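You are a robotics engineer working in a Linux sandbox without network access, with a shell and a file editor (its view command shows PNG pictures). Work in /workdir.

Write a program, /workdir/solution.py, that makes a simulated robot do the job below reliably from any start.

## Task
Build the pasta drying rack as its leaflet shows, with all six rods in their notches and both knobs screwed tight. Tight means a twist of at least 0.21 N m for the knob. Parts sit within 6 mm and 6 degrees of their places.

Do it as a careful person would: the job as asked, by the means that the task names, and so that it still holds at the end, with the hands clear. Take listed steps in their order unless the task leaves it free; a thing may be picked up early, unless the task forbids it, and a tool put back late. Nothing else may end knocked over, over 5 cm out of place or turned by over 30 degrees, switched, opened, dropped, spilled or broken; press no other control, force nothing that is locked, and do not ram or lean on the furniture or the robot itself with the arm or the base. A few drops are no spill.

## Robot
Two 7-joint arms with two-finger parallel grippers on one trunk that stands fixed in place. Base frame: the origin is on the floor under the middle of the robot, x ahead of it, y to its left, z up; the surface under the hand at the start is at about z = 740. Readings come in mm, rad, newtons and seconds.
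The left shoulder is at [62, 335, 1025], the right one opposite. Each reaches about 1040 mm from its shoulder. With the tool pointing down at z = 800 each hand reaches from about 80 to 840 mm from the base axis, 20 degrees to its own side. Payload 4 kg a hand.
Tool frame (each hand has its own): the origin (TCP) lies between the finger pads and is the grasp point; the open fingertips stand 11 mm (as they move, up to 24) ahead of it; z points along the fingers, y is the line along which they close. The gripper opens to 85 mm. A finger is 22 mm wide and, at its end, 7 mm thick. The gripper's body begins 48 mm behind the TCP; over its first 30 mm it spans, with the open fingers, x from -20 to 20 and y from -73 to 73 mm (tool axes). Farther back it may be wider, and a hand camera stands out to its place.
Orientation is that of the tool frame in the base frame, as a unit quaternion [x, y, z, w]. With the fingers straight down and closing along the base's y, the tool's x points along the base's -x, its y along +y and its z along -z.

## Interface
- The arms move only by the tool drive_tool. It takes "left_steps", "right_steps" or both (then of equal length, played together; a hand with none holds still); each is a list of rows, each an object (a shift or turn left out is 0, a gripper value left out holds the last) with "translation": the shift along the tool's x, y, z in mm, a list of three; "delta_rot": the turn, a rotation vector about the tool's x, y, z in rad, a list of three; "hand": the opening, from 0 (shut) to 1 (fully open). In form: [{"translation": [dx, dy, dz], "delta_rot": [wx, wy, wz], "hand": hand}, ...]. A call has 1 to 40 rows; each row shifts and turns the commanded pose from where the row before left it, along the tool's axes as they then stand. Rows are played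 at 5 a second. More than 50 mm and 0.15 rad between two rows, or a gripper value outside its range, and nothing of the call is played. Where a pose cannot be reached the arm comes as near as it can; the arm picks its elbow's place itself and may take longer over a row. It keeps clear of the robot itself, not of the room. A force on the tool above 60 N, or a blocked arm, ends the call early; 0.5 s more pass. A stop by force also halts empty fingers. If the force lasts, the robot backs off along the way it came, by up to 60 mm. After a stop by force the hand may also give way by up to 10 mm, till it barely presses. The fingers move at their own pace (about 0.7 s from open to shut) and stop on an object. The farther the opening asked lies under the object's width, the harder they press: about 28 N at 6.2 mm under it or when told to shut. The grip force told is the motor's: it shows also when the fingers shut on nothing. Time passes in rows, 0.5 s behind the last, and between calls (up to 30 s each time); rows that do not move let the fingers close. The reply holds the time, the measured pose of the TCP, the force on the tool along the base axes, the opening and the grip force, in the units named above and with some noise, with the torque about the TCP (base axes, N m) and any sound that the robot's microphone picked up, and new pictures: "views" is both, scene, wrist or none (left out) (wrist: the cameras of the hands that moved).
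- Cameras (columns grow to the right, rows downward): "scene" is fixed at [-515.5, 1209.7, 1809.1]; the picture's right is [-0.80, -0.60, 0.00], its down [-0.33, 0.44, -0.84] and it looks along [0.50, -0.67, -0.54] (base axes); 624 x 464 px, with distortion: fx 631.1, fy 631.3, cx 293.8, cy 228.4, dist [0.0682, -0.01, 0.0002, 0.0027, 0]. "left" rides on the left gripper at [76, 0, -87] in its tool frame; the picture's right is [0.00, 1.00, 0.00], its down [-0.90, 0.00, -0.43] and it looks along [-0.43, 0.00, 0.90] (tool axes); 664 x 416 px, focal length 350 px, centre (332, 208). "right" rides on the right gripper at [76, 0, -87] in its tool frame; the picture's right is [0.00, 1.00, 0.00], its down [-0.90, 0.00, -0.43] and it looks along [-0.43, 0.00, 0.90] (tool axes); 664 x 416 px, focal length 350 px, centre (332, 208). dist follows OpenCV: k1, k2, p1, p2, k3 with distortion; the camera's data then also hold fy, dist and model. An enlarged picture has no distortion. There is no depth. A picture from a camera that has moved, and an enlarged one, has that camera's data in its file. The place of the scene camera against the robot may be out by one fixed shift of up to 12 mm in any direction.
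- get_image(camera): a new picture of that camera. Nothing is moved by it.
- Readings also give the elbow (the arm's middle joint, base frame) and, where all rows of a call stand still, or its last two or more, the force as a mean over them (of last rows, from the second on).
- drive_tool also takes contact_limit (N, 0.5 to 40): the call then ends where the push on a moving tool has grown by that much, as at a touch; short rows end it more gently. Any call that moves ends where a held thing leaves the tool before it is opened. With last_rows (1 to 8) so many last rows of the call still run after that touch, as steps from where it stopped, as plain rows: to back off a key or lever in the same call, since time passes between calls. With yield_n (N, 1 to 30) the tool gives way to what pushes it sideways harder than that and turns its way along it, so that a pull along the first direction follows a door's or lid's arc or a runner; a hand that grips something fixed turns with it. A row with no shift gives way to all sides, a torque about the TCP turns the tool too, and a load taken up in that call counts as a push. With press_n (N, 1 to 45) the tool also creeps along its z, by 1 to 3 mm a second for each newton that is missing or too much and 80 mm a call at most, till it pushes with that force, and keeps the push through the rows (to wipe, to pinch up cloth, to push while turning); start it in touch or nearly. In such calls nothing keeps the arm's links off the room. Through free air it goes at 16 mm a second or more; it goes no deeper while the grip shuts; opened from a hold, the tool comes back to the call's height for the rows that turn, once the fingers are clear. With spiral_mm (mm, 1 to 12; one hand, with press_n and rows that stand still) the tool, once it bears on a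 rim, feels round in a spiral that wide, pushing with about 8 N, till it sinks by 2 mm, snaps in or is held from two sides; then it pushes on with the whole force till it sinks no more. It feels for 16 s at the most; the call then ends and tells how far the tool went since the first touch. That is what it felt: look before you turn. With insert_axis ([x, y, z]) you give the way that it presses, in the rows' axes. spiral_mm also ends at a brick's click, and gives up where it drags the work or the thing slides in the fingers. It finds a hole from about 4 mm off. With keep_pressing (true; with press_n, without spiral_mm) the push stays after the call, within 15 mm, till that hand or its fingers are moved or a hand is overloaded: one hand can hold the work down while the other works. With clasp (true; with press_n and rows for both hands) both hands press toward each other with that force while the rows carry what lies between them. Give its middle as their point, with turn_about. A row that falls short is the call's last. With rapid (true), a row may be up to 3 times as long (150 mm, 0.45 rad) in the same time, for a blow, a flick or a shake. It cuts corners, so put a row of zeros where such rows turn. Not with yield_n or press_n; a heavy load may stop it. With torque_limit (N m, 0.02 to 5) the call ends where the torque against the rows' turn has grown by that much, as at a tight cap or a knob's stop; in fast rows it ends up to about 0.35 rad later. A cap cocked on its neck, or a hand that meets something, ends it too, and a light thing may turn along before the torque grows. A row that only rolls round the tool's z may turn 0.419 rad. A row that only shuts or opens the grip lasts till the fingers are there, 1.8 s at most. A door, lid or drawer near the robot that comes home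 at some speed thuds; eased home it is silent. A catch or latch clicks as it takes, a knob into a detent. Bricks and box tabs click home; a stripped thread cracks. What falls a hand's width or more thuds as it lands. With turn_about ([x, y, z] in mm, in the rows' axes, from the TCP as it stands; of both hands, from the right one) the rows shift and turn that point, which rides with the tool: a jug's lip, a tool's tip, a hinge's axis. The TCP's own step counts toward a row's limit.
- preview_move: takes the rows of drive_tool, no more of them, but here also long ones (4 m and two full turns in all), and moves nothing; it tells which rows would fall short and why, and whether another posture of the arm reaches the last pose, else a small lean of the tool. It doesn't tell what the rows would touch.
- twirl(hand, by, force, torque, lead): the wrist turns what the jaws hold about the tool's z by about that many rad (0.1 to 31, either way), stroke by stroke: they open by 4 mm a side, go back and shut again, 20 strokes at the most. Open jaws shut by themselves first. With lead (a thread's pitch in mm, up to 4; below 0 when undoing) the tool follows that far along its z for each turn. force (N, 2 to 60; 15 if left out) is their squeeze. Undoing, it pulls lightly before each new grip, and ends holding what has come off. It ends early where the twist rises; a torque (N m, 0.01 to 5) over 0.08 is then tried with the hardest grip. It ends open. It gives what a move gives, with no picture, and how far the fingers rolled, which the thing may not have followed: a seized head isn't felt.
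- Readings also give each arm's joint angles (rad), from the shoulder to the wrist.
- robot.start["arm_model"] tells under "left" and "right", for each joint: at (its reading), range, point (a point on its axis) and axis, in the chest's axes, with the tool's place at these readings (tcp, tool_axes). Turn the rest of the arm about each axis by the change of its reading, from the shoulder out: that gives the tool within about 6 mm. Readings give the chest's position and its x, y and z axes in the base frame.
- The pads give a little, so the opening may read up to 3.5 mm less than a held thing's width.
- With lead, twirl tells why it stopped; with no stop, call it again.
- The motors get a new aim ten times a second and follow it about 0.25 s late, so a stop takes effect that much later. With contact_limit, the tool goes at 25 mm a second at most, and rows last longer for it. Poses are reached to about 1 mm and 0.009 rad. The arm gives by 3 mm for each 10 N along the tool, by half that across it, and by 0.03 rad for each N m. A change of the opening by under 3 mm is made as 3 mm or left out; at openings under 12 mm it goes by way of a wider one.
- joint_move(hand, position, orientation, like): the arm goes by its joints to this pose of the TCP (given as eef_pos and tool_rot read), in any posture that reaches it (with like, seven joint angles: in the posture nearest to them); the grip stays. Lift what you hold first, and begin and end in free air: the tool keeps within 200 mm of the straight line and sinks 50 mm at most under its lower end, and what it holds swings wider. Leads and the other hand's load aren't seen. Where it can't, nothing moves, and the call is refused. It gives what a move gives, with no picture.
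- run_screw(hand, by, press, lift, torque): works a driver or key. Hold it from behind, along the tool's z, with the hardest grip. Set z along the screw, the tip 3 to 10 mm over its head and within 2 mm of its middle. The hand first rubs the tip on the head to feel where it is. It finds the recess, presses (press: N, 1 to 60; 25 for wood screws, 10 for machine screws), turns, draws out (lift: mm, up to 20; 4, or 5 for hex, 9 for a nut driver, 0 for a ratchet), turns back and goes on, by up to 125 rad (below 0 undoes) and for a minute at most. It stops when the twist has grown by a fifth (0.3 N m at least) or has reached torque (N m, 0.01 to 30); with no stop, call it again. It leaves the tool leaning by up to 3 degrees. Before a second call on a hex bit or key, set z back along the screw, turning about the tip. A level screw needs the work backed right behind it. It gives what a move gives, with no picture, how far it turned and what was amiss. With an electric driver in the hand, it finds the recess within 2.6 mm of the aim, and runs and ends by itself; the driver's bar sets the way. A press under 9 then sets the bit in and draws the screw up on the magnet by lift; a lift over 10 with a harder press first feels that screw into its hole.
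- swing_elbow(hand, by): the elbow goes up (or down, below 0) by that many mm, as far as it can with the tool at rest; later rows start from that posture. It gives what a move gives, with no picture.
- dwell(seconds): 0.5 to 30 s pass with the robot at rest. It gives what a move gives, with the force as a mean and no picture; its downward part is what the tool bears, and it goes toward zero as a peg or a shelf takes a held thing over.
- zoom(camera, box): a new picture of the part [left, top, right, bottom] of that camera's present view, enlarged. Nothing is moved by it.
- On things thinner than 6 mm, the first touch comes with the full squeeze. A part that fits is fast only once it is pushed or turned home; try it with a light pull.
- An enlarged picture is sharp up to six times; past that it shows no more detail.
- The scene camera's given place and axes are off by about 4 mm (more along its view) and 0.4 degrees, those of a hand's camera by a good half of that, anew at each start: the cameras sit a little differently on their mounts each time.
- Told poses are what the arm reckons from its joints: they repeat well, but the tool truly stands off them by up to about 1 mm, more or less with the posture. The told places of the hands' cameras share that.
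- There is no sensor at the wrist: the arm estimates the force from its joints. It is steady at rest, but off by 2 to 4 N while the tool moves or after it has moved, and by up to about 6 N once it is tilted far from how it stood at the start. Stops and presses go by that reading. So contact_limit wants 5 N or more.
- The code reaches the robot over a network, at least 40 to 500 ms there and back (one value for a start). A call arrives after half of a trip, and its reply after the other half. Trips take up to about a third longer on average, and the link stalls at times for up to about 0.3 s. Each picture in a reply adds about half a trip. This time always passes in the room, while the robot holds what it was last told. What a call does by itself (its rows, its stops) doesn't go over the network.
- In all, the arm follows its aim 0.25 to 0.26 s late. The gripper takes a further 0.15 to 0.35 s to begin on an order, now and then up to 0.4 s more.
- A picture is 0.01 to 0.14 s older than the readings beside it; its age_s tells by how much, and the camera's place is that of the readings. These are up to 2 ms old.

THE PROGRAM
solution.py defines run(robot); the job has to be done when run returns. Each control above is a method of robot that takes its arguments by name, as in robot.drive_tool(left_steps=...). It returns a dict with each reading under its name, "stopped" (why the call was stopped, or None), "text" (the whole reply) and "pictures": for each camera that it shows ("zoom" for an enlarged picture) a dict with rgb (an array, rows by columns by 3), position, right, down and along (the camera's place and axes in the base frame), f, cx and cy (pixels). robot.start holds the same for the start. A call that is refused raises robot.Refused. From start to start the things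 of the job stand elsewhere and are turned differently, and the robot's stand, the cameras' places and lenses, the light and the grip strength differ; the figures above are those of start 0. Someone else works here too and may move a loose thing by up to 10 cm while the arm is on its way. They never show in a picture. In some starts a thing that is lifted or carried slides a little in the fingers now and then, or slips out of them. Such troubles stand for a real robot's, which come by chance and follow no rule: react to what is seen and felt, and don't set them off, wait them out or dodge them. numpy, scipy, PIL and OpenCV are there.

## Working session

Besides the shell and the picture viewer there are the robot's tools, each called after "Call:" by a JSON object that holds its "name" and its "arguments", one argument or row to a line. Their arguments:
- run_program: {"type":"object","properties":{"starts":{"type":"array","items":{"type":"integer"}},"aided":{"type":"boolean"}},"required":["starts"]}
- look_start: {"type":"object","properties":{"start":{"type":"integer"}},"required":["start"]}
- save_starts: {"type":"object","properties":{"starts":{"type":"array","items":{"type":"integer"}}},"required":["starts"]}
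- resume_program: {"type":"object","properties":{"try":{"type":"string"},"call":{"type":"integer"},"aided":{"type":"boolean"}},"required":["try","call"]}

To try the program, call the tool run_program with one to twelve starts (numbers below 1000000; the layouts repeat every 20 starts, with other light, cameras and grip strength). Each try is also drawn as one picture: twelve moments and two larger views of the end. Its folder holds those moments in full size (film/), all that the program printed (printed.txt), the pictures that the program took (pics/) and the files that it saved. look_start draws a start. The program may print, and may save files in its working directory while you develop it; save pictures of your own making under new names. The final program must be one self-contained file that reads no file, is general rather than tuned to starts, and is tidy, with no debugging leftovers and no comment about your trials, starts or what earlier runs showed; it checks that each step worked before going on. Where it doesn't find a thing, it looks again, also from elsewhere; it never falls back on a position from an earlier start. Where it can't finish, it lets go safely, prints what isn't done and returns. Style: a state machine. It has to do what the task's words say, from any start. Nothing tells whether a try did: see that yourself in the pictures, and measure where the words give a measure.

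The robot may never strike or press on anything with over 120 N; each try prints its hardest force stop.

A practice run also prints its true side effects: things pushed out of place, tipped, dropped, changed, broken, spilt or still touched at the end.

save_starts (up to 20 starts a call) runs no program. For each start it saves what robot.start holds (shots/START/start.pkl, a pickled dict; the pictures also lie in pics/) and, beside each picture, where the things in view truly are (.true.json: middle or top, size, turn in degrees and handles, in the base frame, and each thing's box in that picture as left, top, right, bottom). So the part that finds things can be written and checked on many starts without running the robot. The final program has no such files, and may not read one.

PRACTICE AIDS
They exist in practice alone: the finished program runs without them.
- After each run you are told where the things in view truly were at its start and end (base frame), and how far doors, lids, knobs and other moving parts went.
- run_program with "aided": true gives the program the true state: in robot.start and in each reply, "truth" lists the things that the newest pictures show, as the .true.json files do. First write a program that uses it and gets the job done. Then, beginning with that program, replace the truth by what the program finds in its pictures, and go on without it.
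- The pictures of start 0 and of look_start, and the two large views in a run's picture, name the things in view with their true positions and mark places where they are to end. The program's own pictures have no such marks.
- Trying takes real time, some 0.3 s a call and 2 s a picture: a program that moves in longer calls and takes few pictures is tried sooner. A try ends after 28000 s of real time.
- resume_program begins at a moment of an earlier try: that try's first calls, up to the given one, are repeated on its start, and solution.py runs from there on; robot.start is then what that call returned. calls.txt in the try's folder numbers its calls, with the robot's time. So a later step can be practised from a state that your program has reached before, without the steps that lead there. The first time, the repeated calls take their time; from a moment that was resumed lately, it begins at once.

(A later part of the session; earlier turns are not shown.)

```bash
cd /workdir; cat dev/p3_arm.py
```

```text
# ----------------------------------------------------------------------------
# Arms: postures, clearances and moves
# ----------------------------------------------------------------------------

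class Trouble(Exception):
    """A step did not go as planned."""


class Lost(Trouble):
    """A thing is not where it was last seen or held."""


class Blocked(Trouble):
    """There is no clear way to a pose."""


def about(axis, angles):
    """Rotation matrices about one axis for an array of angles."""
    return Rotation.from_rotvec(np.multiply.outer(angles, axis)).as_matrix()


class Kinematics:
    """A seven-joint arm, taken as shoulder, elbow and wrist."""

    SWIVELS = np.radians(np.arange(-70, 71, 10))

    def __init__(self, model, chest):
        points, axes = apply(chest, model["point"]), np.array(model["axis"]) @ chest[:3, :3].T
        tool = chest @ frame(np.array(model["tool_axes"]).T, model["tcp"])
        for j in reversed(range(7)):
            back = shift(*points[j]) @ twist(np.r_[0, 0, 0, -axes[j] * model["at"][j]]) @ shift(*-points[j])
            points[j + 1:], axes[j + 1:] = apply(back, points[j + 1:]), axes[j + 1:] @ back[:3, :3].T
            tool = back @ tool
        self.points, self.axes, self.home = points, unit(axes), tool
        self.signs = np.sign(axes[:, 1] + axes[:, 2])
        self.low, self.high = np.array(model["range"]).T
        self.shoulder = np.r_[points[0, :2], points[1, 2]]
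        self.upper, self.fore, self.wrist = np.diff([points[1, 2], points[3, 2], points[5, 2], tool[2, 3]])

    def forward(self, joints):
        """The elbow, the wrist and the tool's pose at these joint angles."""
        pose, places = np.eye(4), []
        for point, rot in zip(self.points, Rotation.from_rotvec(self.axes * joints[:, None]).as_matrix()):
            places.append(apply(pose, point))
            pose = pose @ frame(rot, point - rot @ point)
        return places[3], places[5], pose @ self.home

    def solve(self, tool):
        """For each swivel of the elbow: joint angles, the elbow's place, and a strain (infinite if out of reach)."""
        count = len(self.SWIVELS)
        line = tool[:3, 3] - self.wrist * tool[:3, 2] - self.shoulder
        span, line = norm(line), unit(line)
        if not 260 < span < self.upper + self.fore - 9:
            return np.zeros((count, 7)), np.zeros((count, 3)), np.full(count, np.inf)
        lean = np.arccos((self.upper ** 2 + span ** 2 - self.fore ** 2) / (2 * self.upper * span))
        out = about(line, self.SWIVELS) @ unit(UP - line * line[2])
        upper = np.cos(lean) * line + np.sin(lean) * out
        fore = unit(span * line - self.upper * upper)
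        hinge = unit(np.cross(upper, fore))
        first = np.stack([np.cross(hinge, upper), hinge, upper], -1)
        second = np.stack([np.cross(hinge, fore), hinge, fore], -1)
        last = second.transpose(0, 2, 1) @ tool[:3, :3] @ self.home[:3, :3].T
        bend = np.arccos((upper * fore).sum(1))
        joints = np.c_[self.euler(first), bend, self.euler(last)] * self.signs
        room = np.minimum(joints - self.low, self.high - joints)
        strain = (np.maximum(0.55 - room, 0) ** 2).sum(1) * 8 + 0.8 * self.SWIVELS ** 2
        strain += 8 * np.maximum(0.5 - joints[:, 5], 0) ** 2 + 8 * np.maximum(0.3 - joints[:, 1], 0) ** 2
        strain += 0.1 * joints[:, 4] ** 2
        return joints, self.shoulder + self.upper * upper, np.where(room.min(1) > 0.07, strain, np.inf)

    def runs_straight(self, start, end):
        """Does the tool keep near the straight line while the joints turn evenly from one posture to the other?"""
        path = np.array([self.forward(joints)[2][:3, 3] for joints in np.linspace(start, end, 9)])
        bow = norm(path[:, None] - np.linspace(path[0], path[-1], 30)).min(1).max()
        sag = min(path[0, 2], path[-1, 2]) - path[:, 2].min()
        return bow < 70 and sag < 20 and np.abs(end - start).max() < 1.6

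    @staticmethod
    def is_regular(joints):
        """Are shoulder, elbow and wrist all bent, so that a pose of the tool tells the posture?"""
        return np.abs(joints[[1, 3, 5]]).min() > 0.13

    @staticmethod
    def euler(rot):
        return np.c_[np.arctan2(rot[:, 1, 2], rot[:, 0, 2]), np.arccos(np.clip(rot[:, 2, 2], -1, 1)),
                     np.arctan2(rot[:, 2, 1], -rot[:, 2, 0])]


def lattice(xs, ys, zs, radius):
    return [(x, y, z, radius) for x in xs for y in ys for z in zs]


@functools.cache
def hand_balls(width):
    """The gripper at this opening as balls (x, y, z, radius) in the tool's frame."""
    half, tip = width / 2, fingertip(width)
    knuckle = np.interp(width, (0, 85), (44, 60))
    balls = lattice((-7.5, 0, 7.5), (-half - 3.5, half + 3.5), tip - np.array([3.5, 10, 17, 24]), 3.5)
    balls += lattice((-4, 4), (-half - 10, half + 10), tip - np.array([8.5, 15, 23]), 3.5)
    balls += lattice((-6, 6), (-half - 8, half + 8), (tip - 32, tip - 42), 7)
    balls += lattice((-6, 6), (-(half + knuckle + 8) / 2, (half + knuckle + 8) / 2), (tip - 54,), 12)
    balls += lattice((-5, 5), (-knuckle, -24, 0, 24, knuckle), (-63, -78), 15)
    balls += lattice((0,), (0,), (-108, -135), 40) + lattice((0,), (0,), (-170, -210, -250), 44)
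    balls += [(81, 0, -97, 21), (52, 0, -110, 12)] + lattice((68,), (-28, 0, 28), (-165,), 22)
    return np.array(balls)


@functools.cache
def part_balls(shape):
    """A part as a row of balls along its longest side, in its own frame."""
    radius = (shape.extent * (1 - shape.axis)).max()
    steps = np.linspace(-1, 1, 15) * (shape.extent.max() - radius)
    return np.c_[np.outer(steps, shape.axis), np.full(15, radius)]


def placed(pose, balls):
    return np.c_[apply(pose, balls[:, :3]), balls[:, 3]]


def link_balls(shoulder, elbow, wrist):
    steps = np.linspace(0, 1, 7)[1:, None]
    centres = np.vstack([shoulder + steps * (elbow - shoulder), elbow + steps * (wrist - elbow)])
    return np.c_[centres, np.repeat([62.0, 54.0], 6)]


class Hand:
    """One arm with its gripper and camera."""

    def __init__(self, robot, side):
        self.robot, self.side = robot, side
        start = robot.start
        chest = frame(np.array(start["chest axes"]).T, start["chest position"])
        self.arm = Kinematics(start["arm_model"][side], chest)
        self.load, self.load_width = None, 0.0
        self.read(start)
        picture = start["pictures"][side]
        axes = Rotation.from_matrix(np.c_[picture["right"], picture["down"], picture["along"]]).as_matrix()
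        self.mount = inv(self.tool) @ frame(axes, picture["position"])
        self.focal, self.size = picture["f"], np.array(picture["rgb"].shape[1::-1])

    def read(self, reply):
        side = self.side
        self.tool = frame(Rotation.from_quat(reply[side + "_tool_rot"]).as_matrix(), reply[side + "_eef_pos"])
        self.joints = np.array(reply[side + "_joint angles"])
        self.width, self.squeeze = reply[side + "_grip_width"], reply[side + "_finger_force"]
        self.force = np.array(reply.get(side + "_mean force", reply[side + "_contact_force"]))
        self.stopped, self.text = reply["stopped"], reply["text"]
        self.still = False
        if self.load and self.width < self.load_width - 5:
            name, self.load = self.load.kind.name, None
            raise Lost(f"the {name} slipped out of the {side} hand")

    def play(self, rows, **options):
        """Play rows; a stop is expected only of a move with a limit."""
        for first in range(0, len(rows), 40):
            self.read(self.robot.drive_tool(**{self.side + "_steps": rows[first:first + 40]}, **options))
            if self.stopped and not options:
                raise Trouble(f"the {self.side} arm was stopped: {self.stopped}")
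            if self.stopped:
                break

    def drive(self, goal, pace=30.0, **options):
        """Move the tool along a straight line, at pace mm a row."""
        six = untwist(inv(self.tool) @ goal)
        count = int(max(1, np.ceil(norm(six[:3]) / pace), np.ceil(norm(six[3:]) / 0.1)))
        rows = [{"translation": (about(-six[3:], k / count) @ six[:3] / count).tolist(),
                 "delta_rot": (six[3:] / count).tolist()} for k in range(count)]
        self.play(rows, **options)

    def nudge(self, offset, pace=30.0, **options):
        """Shift the tool by an offset of the base frame."""
        self.drive(shift(*offset) @ self.tool, pace, **options)

    def rest(self):
        if not self.still:
            self.read(self.robot.dwell(seconds=0.5))
            self.still = True

    def descend(self, goal, points, way=UP, tolerance=0.3):
        """Come onto a pose against the given way until these points of the tool stand in line with their places.

        Each leg corrects the one before; as all run the same way, the joints' friction does not turn round.
        """
        for heights in ((12, 6, 0), (9, 6, 3, 0), (9, 6, 3, 0)):
            for height in heights:
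                self.drive(shift(*height * way) @ goal, 15)
            if norm(np.cross(apply(self.tool, points) - apply(goal, points), way)).max() < tolerance:
                break
            tolerance *= 1.5

    def grip(self, width):
        if abs(width - self.width) > 0.5 or width == 0:
            self.play([{"hand": float(np.clip(width / 85, 0, 1))}])

    def jump(self, goal, joints):
        """Go to the pose by the joints."""
        self.read(self.robot.joint_move(hand=self.side, position=goal[:3, 3].tolist(), like=joints.tolist(),
                                        orientation=Rotation.from_matrix(goal[:3, :3]).as_quat().tolist()))
        if self.stopped:
            raise Trouble(f"the {self.side} arm was stopped: {self.stopped}")

    def stride(self, joints, goal=None, splits=4):
        """Turn the joints evenly to a posture, in legs so short that the arm has no reason to take another way."""
        if splits == 0 or self.arm.runs_straight(self.joints, joints):
            try:
                return self.jump(self.arm.forward(joints)[2] if goal is None else goal, joints)
            except self.robot.Refused:
                if splits == 0:
                    raise
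        middles = [self.joints + share * (joints - self.joints) for share in (0.5, 0.6, 0.4, 0.7, 0.3, 0.8, 0.2)]
        self.stride(max(middles, key=self.arm.is_regular), None, splits - 1)
        self.stride(joints, goal, splits - 1)

    def feel_in(self):
        """Let what bears on a rim feel its way down into the hole."""
        self.play([{}], press_n=10, spiral_mm=4, insert_axis=(-self.tool[2, :3]).tolist())

    def twirl(self, by, torque, lead):
        """Turn what the fingers hold, stroke by stroke; did the twist rise to the torque?"""
        self.read(self.robot.twirl(hand=self.side, by=by, force=15, torque=torque, lead=lead))
        if self.stopped and "torque" not in self.stopped:
            raise Trouble(f"the {self.side} hand was stopped in turning: {self.stopped}")
        return bool(self.stopped)

    def look(self, points=None, margin=12.0):
        """A picture, enlarged to frame the given points as far as they are in sight."""
        self.rest()
        camera = self.tool @ self.mount
        if points is not None:
            local = apply(inv(camera), points)
            local = local[local[:, 2] > 30]
            pixels = np.clip(self.size / 2 + self.focal * local[:, :2] / local[:, 2:], 0, self.size)
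            border = margin * self.focal / local[:, 2:]
            if len(local):
                lo, hi = (pixels - border).min(0), (pixels + border).max(0)
                size = self.size * np.clip(((np.minimum(hi, self.size) - np.maximum(lo, 0)) / self.size).max(), 0.25, 1)
                corner = np.clip((lo + hi - size) / 2, 0, self.size - size)
                if size[0] < 0.9 * self.size[0]:
                    box = np.rint(np.r_[corner, corner + size]).astype(int).tolist()
                    picture = self.robot.zoom(camera=self.side, box=box)["pictures"]["zoom"]
                    return View(picture, camera, self.tool, self.width, self.load)
        picture = self.robot.get_image(camera=self.side)["pictures"][self.side]
        return View(picture, camera, self.tool, self.width, self.load)

    def viewpoint(self, target, reach, yaw, lean=0.0, bearing=0.0, row=0.45):
        """The tool's pose that shows the target at this height in the picture, from a camera that stands
        off the vertical by lean degrees toward the bearing."""
        own = self.mount[:3, :3] @ unit([0, (row - 0.5) * self.size[1], self.focal])
        rot = (turn("z", bearing) @ turn("y", lean) @ turn("z", yaw - bearing)
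               @ turn("y", 180 - np.degrees(np.arctan2(own[0], own[2]))))
        return shift(*target) @ rot @ shift(*-(self.mount[:3, 3] + reach * own))


def calibrate(hand, views, shape, pose, deviation):
    """Correct the camera's mount from views of one thing from several sides; gives the thing's pose."""
    first_mount, first_pose = hand.mount, pose
    prior = np.r_[spread((2.5, 2.5, 5.0), 0.3), deviation] ** -2.0
    for stage in range(4):
        normal, count = np.diag(prior), 0
        right = -prior * np.r_[untwist(inv(first_mount) @ hand.mount), untwist(inv(first_pose) @ pose)]
        for view in views:
            view.camera = view.tool @ hand.mount
            fit = Fit([view], shape, pose, spread(3.0, 1.0) if stage < 2 else spread(1.0, 0.4))
            if fit.support < 0.5:
                continue
            count += 1
            to_own = inv(pose) @ view.camera
            rot, lever = to_own[:3, :3], np.cross(np.eye(3), to_own[:3, 3])
            jacobian = np.c_[-np.block([[rot, lever @ rot], [np.zeros((3, 3)), rot]]), np.eye(6)]
            weight = np.linalg.inv(np.linalg.inv(fit.information + 1e-6 * np.eye(6)) + np.diag(spread(0.3, 0.1) ** 2))
            normal += jacobian.T @ weight @ jacobian
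            right += jacobian.T @ weight @ untwist(inv(pose) @ fit.pose)
        if count < max(2, len(views) - 1):
            hand.mount = first_mount
            raise Lost(f"the {shape.name} is not where it was")
        step = np.linalg.solve(normal, right)
        hand.mount, pose = hand.mount @ twist(step[:6]), pose @ twist(step[6:])
    return pose
```

```bash
cd /workdir; cat dev/p5_plan.py
```

```text
# ----------------------------------------------------------------------------
# The workplace: what stands where, ways through it, and choosing grasps
# ----------------------------------------------------------------------------

LIFT = 70.0
TRAVEL_MARGIN = 30.0
NEAREST_WALL = -455.0
COVERED = 20.0
SHOVE = 16.0
UNSLID = (3.5, 4.0)
STROKE_START = -0.5
REST = {"left": (-0.5, -0.2, 0.0, 1.2, 0.0, 1.2), "right": (0.0, -0.2, 0.0, 1.2, 0.0, 1.2)}


def first_of(options):
    """The first of the options that is not None, if there is one."""
    return next((option for option in options if option is not None), None)


def room_shape(wall):
    """The robot's own mast with its head, the side wall, and the far wall with its shelf."""
    shape = Shape("room").solid((-300, -25, 0), (-30, 25, 2000)).solid((-300, -50, 1440), (30, 50, 2000))
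    shape.solid((-300, -1200, 0), (1500, wall, 2000))
    return shape.solid((980, -900, 0), (1500, 1500, 2000)).solid((800, -900, 1200), (1500, 1500, 2000))


UNSEEN = Shape("anything not yet seen").solid((NEAREST_TABLE, -550, 0), (1200, 800, 810))
UNSEEN.solid((620, -550, 0), (1200, 800, 1010))
PEDESTAL_RADIUS = 75.0


@dataclass
class Access:
    """A way for a hand to hold a part at some pose; the empty hand comes and goes by the offset door."""
    hand: Hand
    grasp: Grasp
    pose: np.ndarray
    door: np.ndarray
    joints: np.ndarray
    cost: float


@dataclass
class Plan:
    """One carry of a part: into a slot or, without one, to a place where it can be gripped anew."""
    part: Part
    pick: Access
    put: Access
    slot: Slot

    def cost(self):
        return self.pick.cost + self.put.cost


class Workplace:
    """What is known of the things on the table, and moves that keep clear of them."""

    def __init__(self, robot):
        self.robot = robot
        self.hands = [Hand(robot, "left"), Hand(robot, "right")]
        elbow, _, tool = self.hands[1].arm.forward(self.hands[1].joints)
        self.room = room_shape(min(NEAREST_WALL, elbow[1] - 45, tool[1, 3] - 60))
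        self.base, self.leaflet = None, None
        self.loose, self.trays = [], []
        self.slots = rack_slots()

    @property
    def built(self):
        return [slot.part for slot in self.slots if slot.part]

    def bodies(self, without=None):
        """The base and the parts that are in no hand, as (shape, pose)."""
        base = [] if self.base is None else [(BASE, self.base)]
        return base + [part.body for part in self.loose + self.built if part is not without]

    def screens(self, without=None):
        """What may hide a part from a camera."""
        return self.bodies(without) + [(LEAFLET, self.leaflet)]

    def open_slots(self):
        """The slots of the first step that is not done."""
        steps = [slot.step for slot in self.slots if not slot.done]
        return [slot for slot in self.slots if not slot.done and slot.step == steps[0]]

    def supports(self, slot):
        """The parts that a slot's part is to sit on, the one that shows best first."""
        filled = {(each.kind, each.end): each.part for each in self.slots}
        if slot.kind is RODS:
            return [filled[ARMS, 0], filled[ARMS, 1]]
        kinds = {POSTS: (), ARMS: (POSTS,), KEEPERS: (ARMS, POSTS), KNOBS: (KEEPERS, POSTS)}[slot.kind]
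        return [filled[kind, slot.end] for kind in kinds]

    def bears(self, slot):
        """Does another part sit on this slot's part?"""
        return any(other.part and (slot.part in self.supports(other) or (slot.kind, other.kind) == (RODS, KEEPERS))
                   for other in self.slots)

    def holds_up(self, part):
        """Does the part reach down to the table or to another thing, so that it can be resting there?"""
        balls = placed(part.pose, part_balls(part.kind.shape))
        return min((balls[:, 2] - balls[:, 3]).min() - TRAY_Z, Clutter(self.bodies()).gaps(balls).min()) < 20

    def seat(self, slot, like=LEVEL):
        """Where the slot's part is to sit on its supports as they stand: the twin pose nearest to like."""
        pose, parts = self.base @ slot.pose, self.supports(slot)
        if slot.kind is RODS:
            y = slot.pose[1, 3]
            near, far = apply(parts[0].pose, (-5, y, 5)), apply(parts[1].pose, (-5, -y, 5))
            skew = heading(far - near) - heading(pose[:3, 2])
            pose = shift(*(near + far) / 2) @ turn("z", skew) @ frame(pose[:3, :3])
        elif parts:
            pose[:3, 3] = apply(parts[-1].pose, (0, 0, 97)) + (slot.pose[2, 3] - 173) * UP
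        return nearest_twin(pose, slot.kind.twins, like)

    def misfit(self, slot, part):
        """How far a part is from the slot's seat, in mm and degrees; a rod or knob may be turned about its axis."""
        seat = self.seat(slot, part.pose)
        mm, degrees = gap(seat, part.pose)
        if part.kind is RODS:  # With both ends down in line, the notches' back walls have placed it lengthwise.
            mm = norm(apply(inv(seat) @ part.pose, RODS.nose)[:, :2].ravel()) / np.sqrt(2)
        return mm, angle(seat[:3, 2], part.pose[:3, 2]) if part.kind in (RODS, KNOBS) else degrees

    def move_rack(self, change):
        self.base = change @ self.base
        for part in self.built:
            part.pose = change @ part.pose

    def settle(self, kinds=KINDS):
        """Take the rack's parts of these kinds to sit squarely in their seats; a knob keeps its turn and height."""
        for slot in self.slots:
            if slot.part and slot.kind in kinds:
                seat = self.seat(slot, slot.part.pose)
                slot.part.pose = shift(*(seat - slot.part.pose)[:2, 3]) @ slot.part.pose if slot.kind is KNOBS else seat

    def clutter(self, without=None):
        fixed = [(tray.fence, tray.pose) for tray in self.trays] + [(self.room, LEVEL)]
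        fixed.append((UNSEEN, LEVEL) if self.leaflet is None else (LEAFLET, self.leaflet))
        return Clutter(self.bodies(without) + fixed)

    def pedestal_gaps(self, balls):
        offsets = [balls[..., :3] - hand.arm.shoulder for hand in self.hands]
        distances = [np.hypot(norm(each[..., :2]), np.maximum(each[..., 2], 0)) for each in offsets]
        return np.minimum(*distances) - PEDESTAL_RADIUS - balls[..., 3]

    def other(self, hand):
        return self.hands[hand is self.hands[0]]

    def idle_gaps(self, hand, balls):
        """The gaps between these balls and the other arm, where it stands at rest."""
        other = self.other(hand)
        elbow, wrist, tool = other.arm.forward(np.r_[REST[other.side], 0.0])
        idle = np.vstack([link_balls(other.arm.shoulder, elbow, wrist), link_balls(wrist, wrist, tool[:3, 3])[6:]])
        return (norm(balls[..., None, :3] - idle[:, :3]) - idle[:, 3]).min(-1) - balls[..., 3] - 20

    def gaps(self, hand, postures):
        """The least gap between the arm, with what it holds, and anything else, in each posture."""
        own = hand_balls(round(hand.width))
        if hand.load:
            swings = [turn("y", swing) @ hand.load.pose for swing in ((0,) if hand.load.sure else (0, 45, 90, -45))]
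            own = np.vstack([own, *(placed(pose, part_balls(hand.load.kind.shape)) for pose in swings)])
        balls = []
        for joints in postures:
            elbow, wrist, tool = hand.arm.forward(joints)
            balls.append(np.vstack([placed(tool, own), link_balls(hand.arm.shoulder, elbow, wrist)]))
        balls = np.array(balls)
        heights = balls[..., 2] - balls[..., 3] - TRAY_Z
        least = np.min([self.clutter().gaps(balls), heights, self.idle_gaps(hand, balls)], (0, 2))
        return np.minimum(least, self.pedestal_gaps(balls[:, :len(own)]).min(1) + TRAVEL_MARGIN / 2)

    def posture(self, hand, tool):
        """The easiest clear posture for a pose in free air, and its cost; None if there is none."""
        joints, _, strain = hand.arm.solve(tool)
        strain = strain + 0.25 * np.abs(joints - hand.joints).max(1)
        order = [k for k in np.argsort(strain)[:8] if np.isfinite(strain[k])]
        for k, room in zip(order, self.gaps(hand, joints[order]) if order else ()):
            if room > TRAVEL_MARGIN:
                return joints[k], strain[k]
        return None

    def within_reach(self, hand, tool, margin=8.0):
        """Can the tool go straight to this nearby pose?"""
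        joints, _, strain = hand.arm.solve(tool)
        change = np.where(np.isfinite(strain), np.abs(joints - hand.joints).max(1), np.inf)
        if change.min() > 0.9:
            return False
        return self.gaps(hand, np.linspace(hand.joints, joints[np.argmin(change)], 5)[1:]).min() > margin

    def nearby(self, hand, joints, poses):
        """Postures for these poses of the tool that are near the given one."""
        found = []
        for pose in poses:
            options, _, strain = hand.arm.solve(pose)
            change = np.abs(options - joints).max(1)
            for k in {np.argmin(change + share * strain) for share in (0.1, 1.0)}:
                if np.isfinite(strain[k]) and change[k] < 1.8 and hand.arm.is_regular(options[k]):
                    found.append(options[k])
        return found

    def detours(self, hand, joints):
        """This posture and ones near it that stand higher or farther back."""
        tool = hand.arm.forward(joints)[2]
        poses = [shift(z=rise) @ tool for rise in (60, 130, 210, 300)]
        poses += [shift(z=rise) @ tool @ shift(z=-130) for rise in (0, 130)]
        reared = [joints - (0, back, 0, out, 0, 0, 0)
                  for back, out in ((0.3, 0), (0.6, 0), (0, 0.6), (0.3, 0.8), (0.6, 0.4)) if joints[3] - out > 0.2]
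        return [joints] + self.nearby(hand, joints, poses) + list(filter(hand.arm.is_regular, reared))

    def sidesteps(self, hand, joints):
        """Postures all round this one, which lead out from under something."""
        tool = hand.arm.forward(joints)[2]
        return self.nearby(hand, joints, [shift(x, y, 10) @ tool for x, y in (*circle(90, 8), *circle(170, 8))])

    def route(self, hand, goal):
        """The shortest chain of postures to the goal whose straight joint paths keep clear."""
        start, ins = hand.joints, self.detours(hand, goal)
        ends = self.gaps(hand, [start, goal]) - 3
        checked = {}

        def slack(a, b):
            """The margin that a leg keeps, apart from what it cannot keep near the route's ends."""
            key = a.tobytes(), b.tobytes()
            if key not in checked:
                path = np.linspace(a, b, int(np.abs(b - a).max() / 0.05) + 2)
                gaps = self.gaps(hand, path)
                near_ends = [end + 50 * np.abs(path - joints).max(1) for end, joints in zip(ends, (start, goal))]
                excused = gaps >= np.minimum(*near_ends)
                checked[key] = gaps[~excused].min(initial=np.inf)
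            return checked[key]

        tall = [np.r_[REST[hand.side], end[6]] for end in (start, goal)]
        margins = TRAVEL_MARGIN * np.array((1.7, 1, 0.5) if hand.load else (1, 0.5, 0.2))
        for ways_out in (self.detours, self.sidesteps):
            chains = [[start] + [a] * (a is not start) + between + [b] * (b is not goal) + [goal]
                      for a in ways_out(hand, start) for b in ins for between in ([], tall)]
            chains.sort(key=lambda chain: (np.abs(np.diff(chain, axis=0)).max(1) + 0.3).sum())
            for margin, chain in itertools.product(margins, chains):
                if all(slack(a, b) >= margin for a, b in zip(chain, chain[1:])):
                    return chain
        raise Blocked(f"no clear way for the {hand.side} arm")

    def travel(self, hand, tool, like):
        """Take the tool through free air to a pose, in about this posture, after the other arm has made room."""
        options, _, strain = hand.arm.solve(tool)
        if not np.isfinite(strain).any():
            raise Blocked(f"a pose is out of the {hand.side} arm's reach")
        self.park(self.other(hand))
        self.follow(hand, tool, options[np.argmin(np.where(np.isfinite(strain), norm(options - like), np.inf))])

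    def visit(self, hand, vantages):
        """Go, with open fingers, to the first of these vantages to which there is a way; was there one?"""
        for _, tool, joints in vantages[:5]:
            with contextlib.suppress(Blocked):
                self.travel(hand, tool, joints)
                hand.grip(85)
                return True
        return False

    def follow(self, hand, tool, joints):
        for station in self.route(hand, joints)[1:-1]:
            hand.stride(station)
        hand.stride(joints, tool)

    def park(self, hand):
        """Stand an idle arm up tall, out of the other's way."""
        joints = np.r_[REST[hand.side], np.clip(hand.joints[6], -1.6, 1.6)]
        if np.abs(hand.joints - joints)[[1, 3, 5]].max() > 0.2:
            self.follow(hand, hand.arm.forward(joints)[2], joints)

    def vantages(self, hand, target, reach, yaws=range(0, 360, 30), leans=(0,), bearings=(0,)):
        """The reachable ones of these poses to look at the target from, easiest first: (cost, tool, joints)."""
        options = []
        for yaw, lean, bearing in itertools.product(yaws, leans, bearings):
            tool = hand.viewpoint(target, reach, yaw, lean, bearing)
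            if found := self.posture(hand, tool):
                options.append((found[1], tool, found[0]))
        return sorted(options, key=lambda option: option[0])

    def access(self, hand, grasp, shape, pose, rise, clutter, leeway=0.0):
        """Can the hand hold a part at this pose, stand higher by rise with it, and come and go without it?"""
        tool = pose @ grasp.tool
        if tool[2, 2] > -0.3 or abs(tool[2, 1]) > 0.6:
            return None
        joints, elbows, strain = hand.arm.solve(tool)
        if not np.isfinite(strain).any():
            return None
        heights = apply(pose, shape.corners)[:, 2]
        doors = [LIFT * UP]
        if heights.max() > tool[2, 3] + 40:
            doors = [25 * UP - 45 * unit(tool[:3, 2] * (1, 1, 0)), (heights.max() + 45 - tool[2, 3]) * UP]
        own = hand_balls(grasp.opening)
        fingers = own[:, 3] < 8
        floor = self.ground(apply(tool, own[:, :3]), 4.0) + np.where(fingers, 0.3, 5.0) - leeway
        for door in doors:
            tools = [tool, shift(z=rise) @ tool, shift(*door) @ tool]
            solutions = [(joints, elbows, strain)] + [hand.arm.solve(each) for each in tools[1:]]
            worst = np.max([np.where(np.abs(each[0] - joints).max(1) < 1, each[2], np.inf) for each in solutions], 0)
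            if not np.isfinite(worst).any():
                continue
            balls = np.array([placed(each, own) for each in tools])
            room = clutter.gaps(balls) - np.where(fingers, 0.5, 5.0) + leeway
            if min(room.min(), (balls[..., 2] - balls[..., 3] - floor).min(), self.pedestal_gaps(balls).min()) < 0:
                continue
            tightness = 2.0 / (1 + room[:, fingers].min()) + 10.0 / (5 + room[:, ~fingers].min())
            for k in np.argsort(worst)[:4]:
                links = np.array([link_balls(hand.arm.shoulder, solution[1][k], apply(each, -hand.arm.wrist * UP))
                                  for solution, each in zip(solutions, tools)])
                free = min(clutter.gaps(links).min() - 20, self.idle_gaps(hand, np.hstack([links, balls])).min())
                if np.isfinite(worst[k]) and free > -leeway:
                    return Access(hand, grasp, pose, door, joints[k], worst[k] + tightness + grasp.cost / 2)
        return None

    def accesses(self, kind, poses, rise, pairs, clutter, to_turn=False):
        """The best access to any of the poses for each of the pairs (hand, grasp) that has one."""
        found = {}
        for pair, pose in itertools.product(pairs, poses):
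            access = self.access(*pair, kind.shape, pose, rise, clutter)
            if access and to_turn:  # The wrist needs room for a whole stroke.
                access.cost += (access.joints[6] * access.hand.arm.signs[6] - STROKE_START) ** 2
            if access and (pair not in found or access.cost < found[pair].cost):
                found[pair] = access
        return found

    def as_held(self, access, pose, rise):
        """The access for the part as it now sits in the hand; None if it has slid so that there is none."""
        hand, shape = access.hand, access.hand.load.kind.shape
        grasp = replace(access.grasp, tool=inv(hand.load.pose))
        if within(gap(grasp.tool, access.grasp.tool), UNSLID):
            return access
        return None if shape is KNOB else self.access(hand, grasp, shape, pose, rise, self.clutter())

    def seat_accesses(self, slot, pairs, clutter):
        poses = [self.seat(slot) @ twin for twin in slot.kind.twins]
        pairs = [pair for pair in pairs if pair[1].seats]
        return self.accesses(slot.kind, poses, slot.kind.hover, pairs, clutter, to_turn=slot.kind is KNOBS)

    def pick_accesses(self, part, instead_of=None):
        pairs = [pair for pair in itertools.product(self.hands, part.kind.grasps) if pair not in part.failed]
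        clutter = self.clutter(instead_of or part)
        found = self.accesses(part.kind, part.rolls, LIFT, pairs, clutter)
        if clutter.gaps(placed(shift(z=15) @ part.pose, part_balls(part.kind.shape))).min() < -5:
            for access in found.values():
                access.cost += COVERED
        return found

    def direct_plan(self, parts, slots):
        """The cheapest way to take one of the parts to one of the slots in a single grip."""
        plans = []
        picks = {part: self.pick_accesses(part) for part in parts}
        pairs = list(dict.fromkeys(pair for found in picks.values() for pair in found))
        for slot in slots:
            seats = self.seat_accesses(slot, pairs, self.clutter(parts[0] if len(parts) == 1 else None))
            plans += [Plan(part, found[pair], seats[pair], slot)
                      for part, found in picks.items() for pair in found if pair in seats]
        return min(plans, key=Plan.cost, default=None)

    def on_rack(self, part):
        return part.pose[2, 3] > self.base[2, 3] + 20

    def carry_plan(self, parts, slots):
        """The next carry that brings one of the parts nearer to one of the slots; what lies on the rack goes first."""
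        for group in filter(None, (list(filter(self.on_rack, parts)), parts)):
            if plan := self.direct_plan(group, slots) or first_of(self.regrasp_plan(part, slots) for part in group):
                return plan
        return None

    def shove_plan(self, parts):
        """A short drag under shut fingers for the uppermost of the parts that lie too near something to be gripped."""
        hemmed = [part for part in parts if not self.on_rack(part) and not self.pick_accesses(part)]
        return first_of(self.freeing_drag(part) for part in sorted(hemmed, key=lambda part: -part.pose[2, 3]))

    def freeing_drag(self, part):
        """The drag toward the nearest place where the part could be gripped, and not toward the table's edge."""
        kind, clutter, own = part.kind, self.clutter(part), inv(part.pose)
        yaw = heading(part.pose[:3, :3] @ kind.shape.axis)
        top = apply(own, (*part.pose[:2, 3], part.corners[:, 2].max() + 2))
        for distance in (10, 20, 35):
            plans = []
            for bearing in yaw + np.arange(0, 360, 45 if kind is KNOBS else 90):
                way = turn("z", bearing)[:3, 0]
                if (part.corners + SHOVE * way)[:, 0].min() < min(part.corners[:, 0].min() - 3, NEAREST_TABLE + 110):
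                    continue
                if not self.pick_accesses(Part(kind, shift(*distance * way) @ part.pose), part):
                    continue
                across = own[:3, :3] @ np.cross(way, UP)
                presses = [pinch(top, -own[:3, 2], flip * across, 0.0, cost=0.0, play=0.0) for flip in (1, -1)]
                starts = self.accesses(kind, [part.pose], LIFT, itertools.product(self.hands, presses), clutter)
                ends = self.accesses(kind, [shift(*SHOVE * way) @ part.pose], LIFT, starts, clutter)
                plans += [Plan(part, starts[pair], end, None) for pair, end in ends.items()]
            if plans:
                return min(plans, key=Plan.cost)
        return None

    def tightening_plan(self, slot):
        """A grip on a knob that sits on its stud."""
        pairs = [(hand, grasp) for hand in self.hands for grasp in KNOBS.grasps if grasp.seats]
        found = self.accesses(KNOBS, [slot.part.pose], LIFT, pairs, self.clutter(slot.part), to_turn=True).values()
        return min((Plan(slot.part, each, each, slot) for each in found), key=Plan.cost, default=None)

    def ground(self, points, margin=0.0):
        """The height of the top under the points."""
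        heights = np.full(len(points), TABLE_Z)
        for tray in self.trays:
            heights[tray.covers(points, margin)] = TRAY_Z
        return heights

    def free_rests(self, part):
        """Poses in which the part could be laid down, at a few free and level places that lie well apart."""
        clutter, balls = self.clutter(part), part_balls(part.kind.shape)
        grid = np.array([(x, y, TRAY_Z + 10, 0) for x in range(330, 600, 20) for y in range(-100, 620, 20)], float)
        rim = np.array([(x, y, 0) for x, y in circle(16, 4)])
        front = max((tray.pose[0, 3] - BOARD.extent[0] for tray in self.trays), default=330) + 20
        poses, spots = [], []
        for spot in grid[np.argsort(norm(grid[:, :2] - (440, 300)) / 5 - np.minimum(clutter.gaps(grid), 70))]:
            if len(spots) == 7 or any(norm(spot - taken) < 70 for taken in spots):
                continue
            count = len(poses)
            for yaw, rest in itertools.product(range(0, 360, 30), part.kind.rests):
                pose = shift(*spot[:2], self.ground(spot[None, :3])[0]) @ turn("z", yaw) @ rest
                body = placed(pose, balls)
                under = (body[:, None, :3] + rim).reshape(-1, 3)
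                if np.ptp(self.ground(under)) == 0 and under[:, 0].min() > front and clutter.gaps(body).min() > 14:
                    poses.append(pose)
            if len(poses) > count:
                spots.append(spot)
        return poses

    def regrasp_plan(self, part, slots):
        """The first leg of the shortest chain of picking up and laying down that ends in one of the slots."""
        kind, clutter, rests = part.kind, self.clutter(part), self.free_rests(part)
        pairs = list(itertools.product(self.hands, kind.grasps))
        picks = self.pick_accesses(part)
        first_legs = [self.accesses(kind, [pose], LIFT, picks, clutter) for pose in rests]
        to_go = {}
        for slot in slots:
            for pair, access in self.seat_accesses(slot, pairs, clutter).items():
                to_go[pair] = min(to_go.get(pair, np.inf), access.cost)
        for _ in range(3):
            plans, farther = [], dict(to_go)
            onward = [min((to_go[pair] + access.cost for pair, access
                           in self.accesses(kind, [pose], LIFT, to_go, clutter).items()), default=np.inf)
                      for pose in rests]
            for cost, legs in zip(onward, first_legs):
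                plans += [(cost + picks[pair].cost + leg.cost + leg.pose[2, 3] / 25, Plan(part, picks[pair], leg, None))
                          for pair, leg in legs.items() if np.isfinite(cost)]
            if plans:
                return min(plans, key=lambda plan: plan[0])[1]
            for cost, pose in zip(onward, rests):
                for pair, access in self.accesses(kind, [pose], LIFT, pairs * int(np.isfinite(cost)), clutter).items():
                    farther[pair] = min(farther.get(pair, np.inf), cost + access.cost)
            to_go = farther
        return None
```

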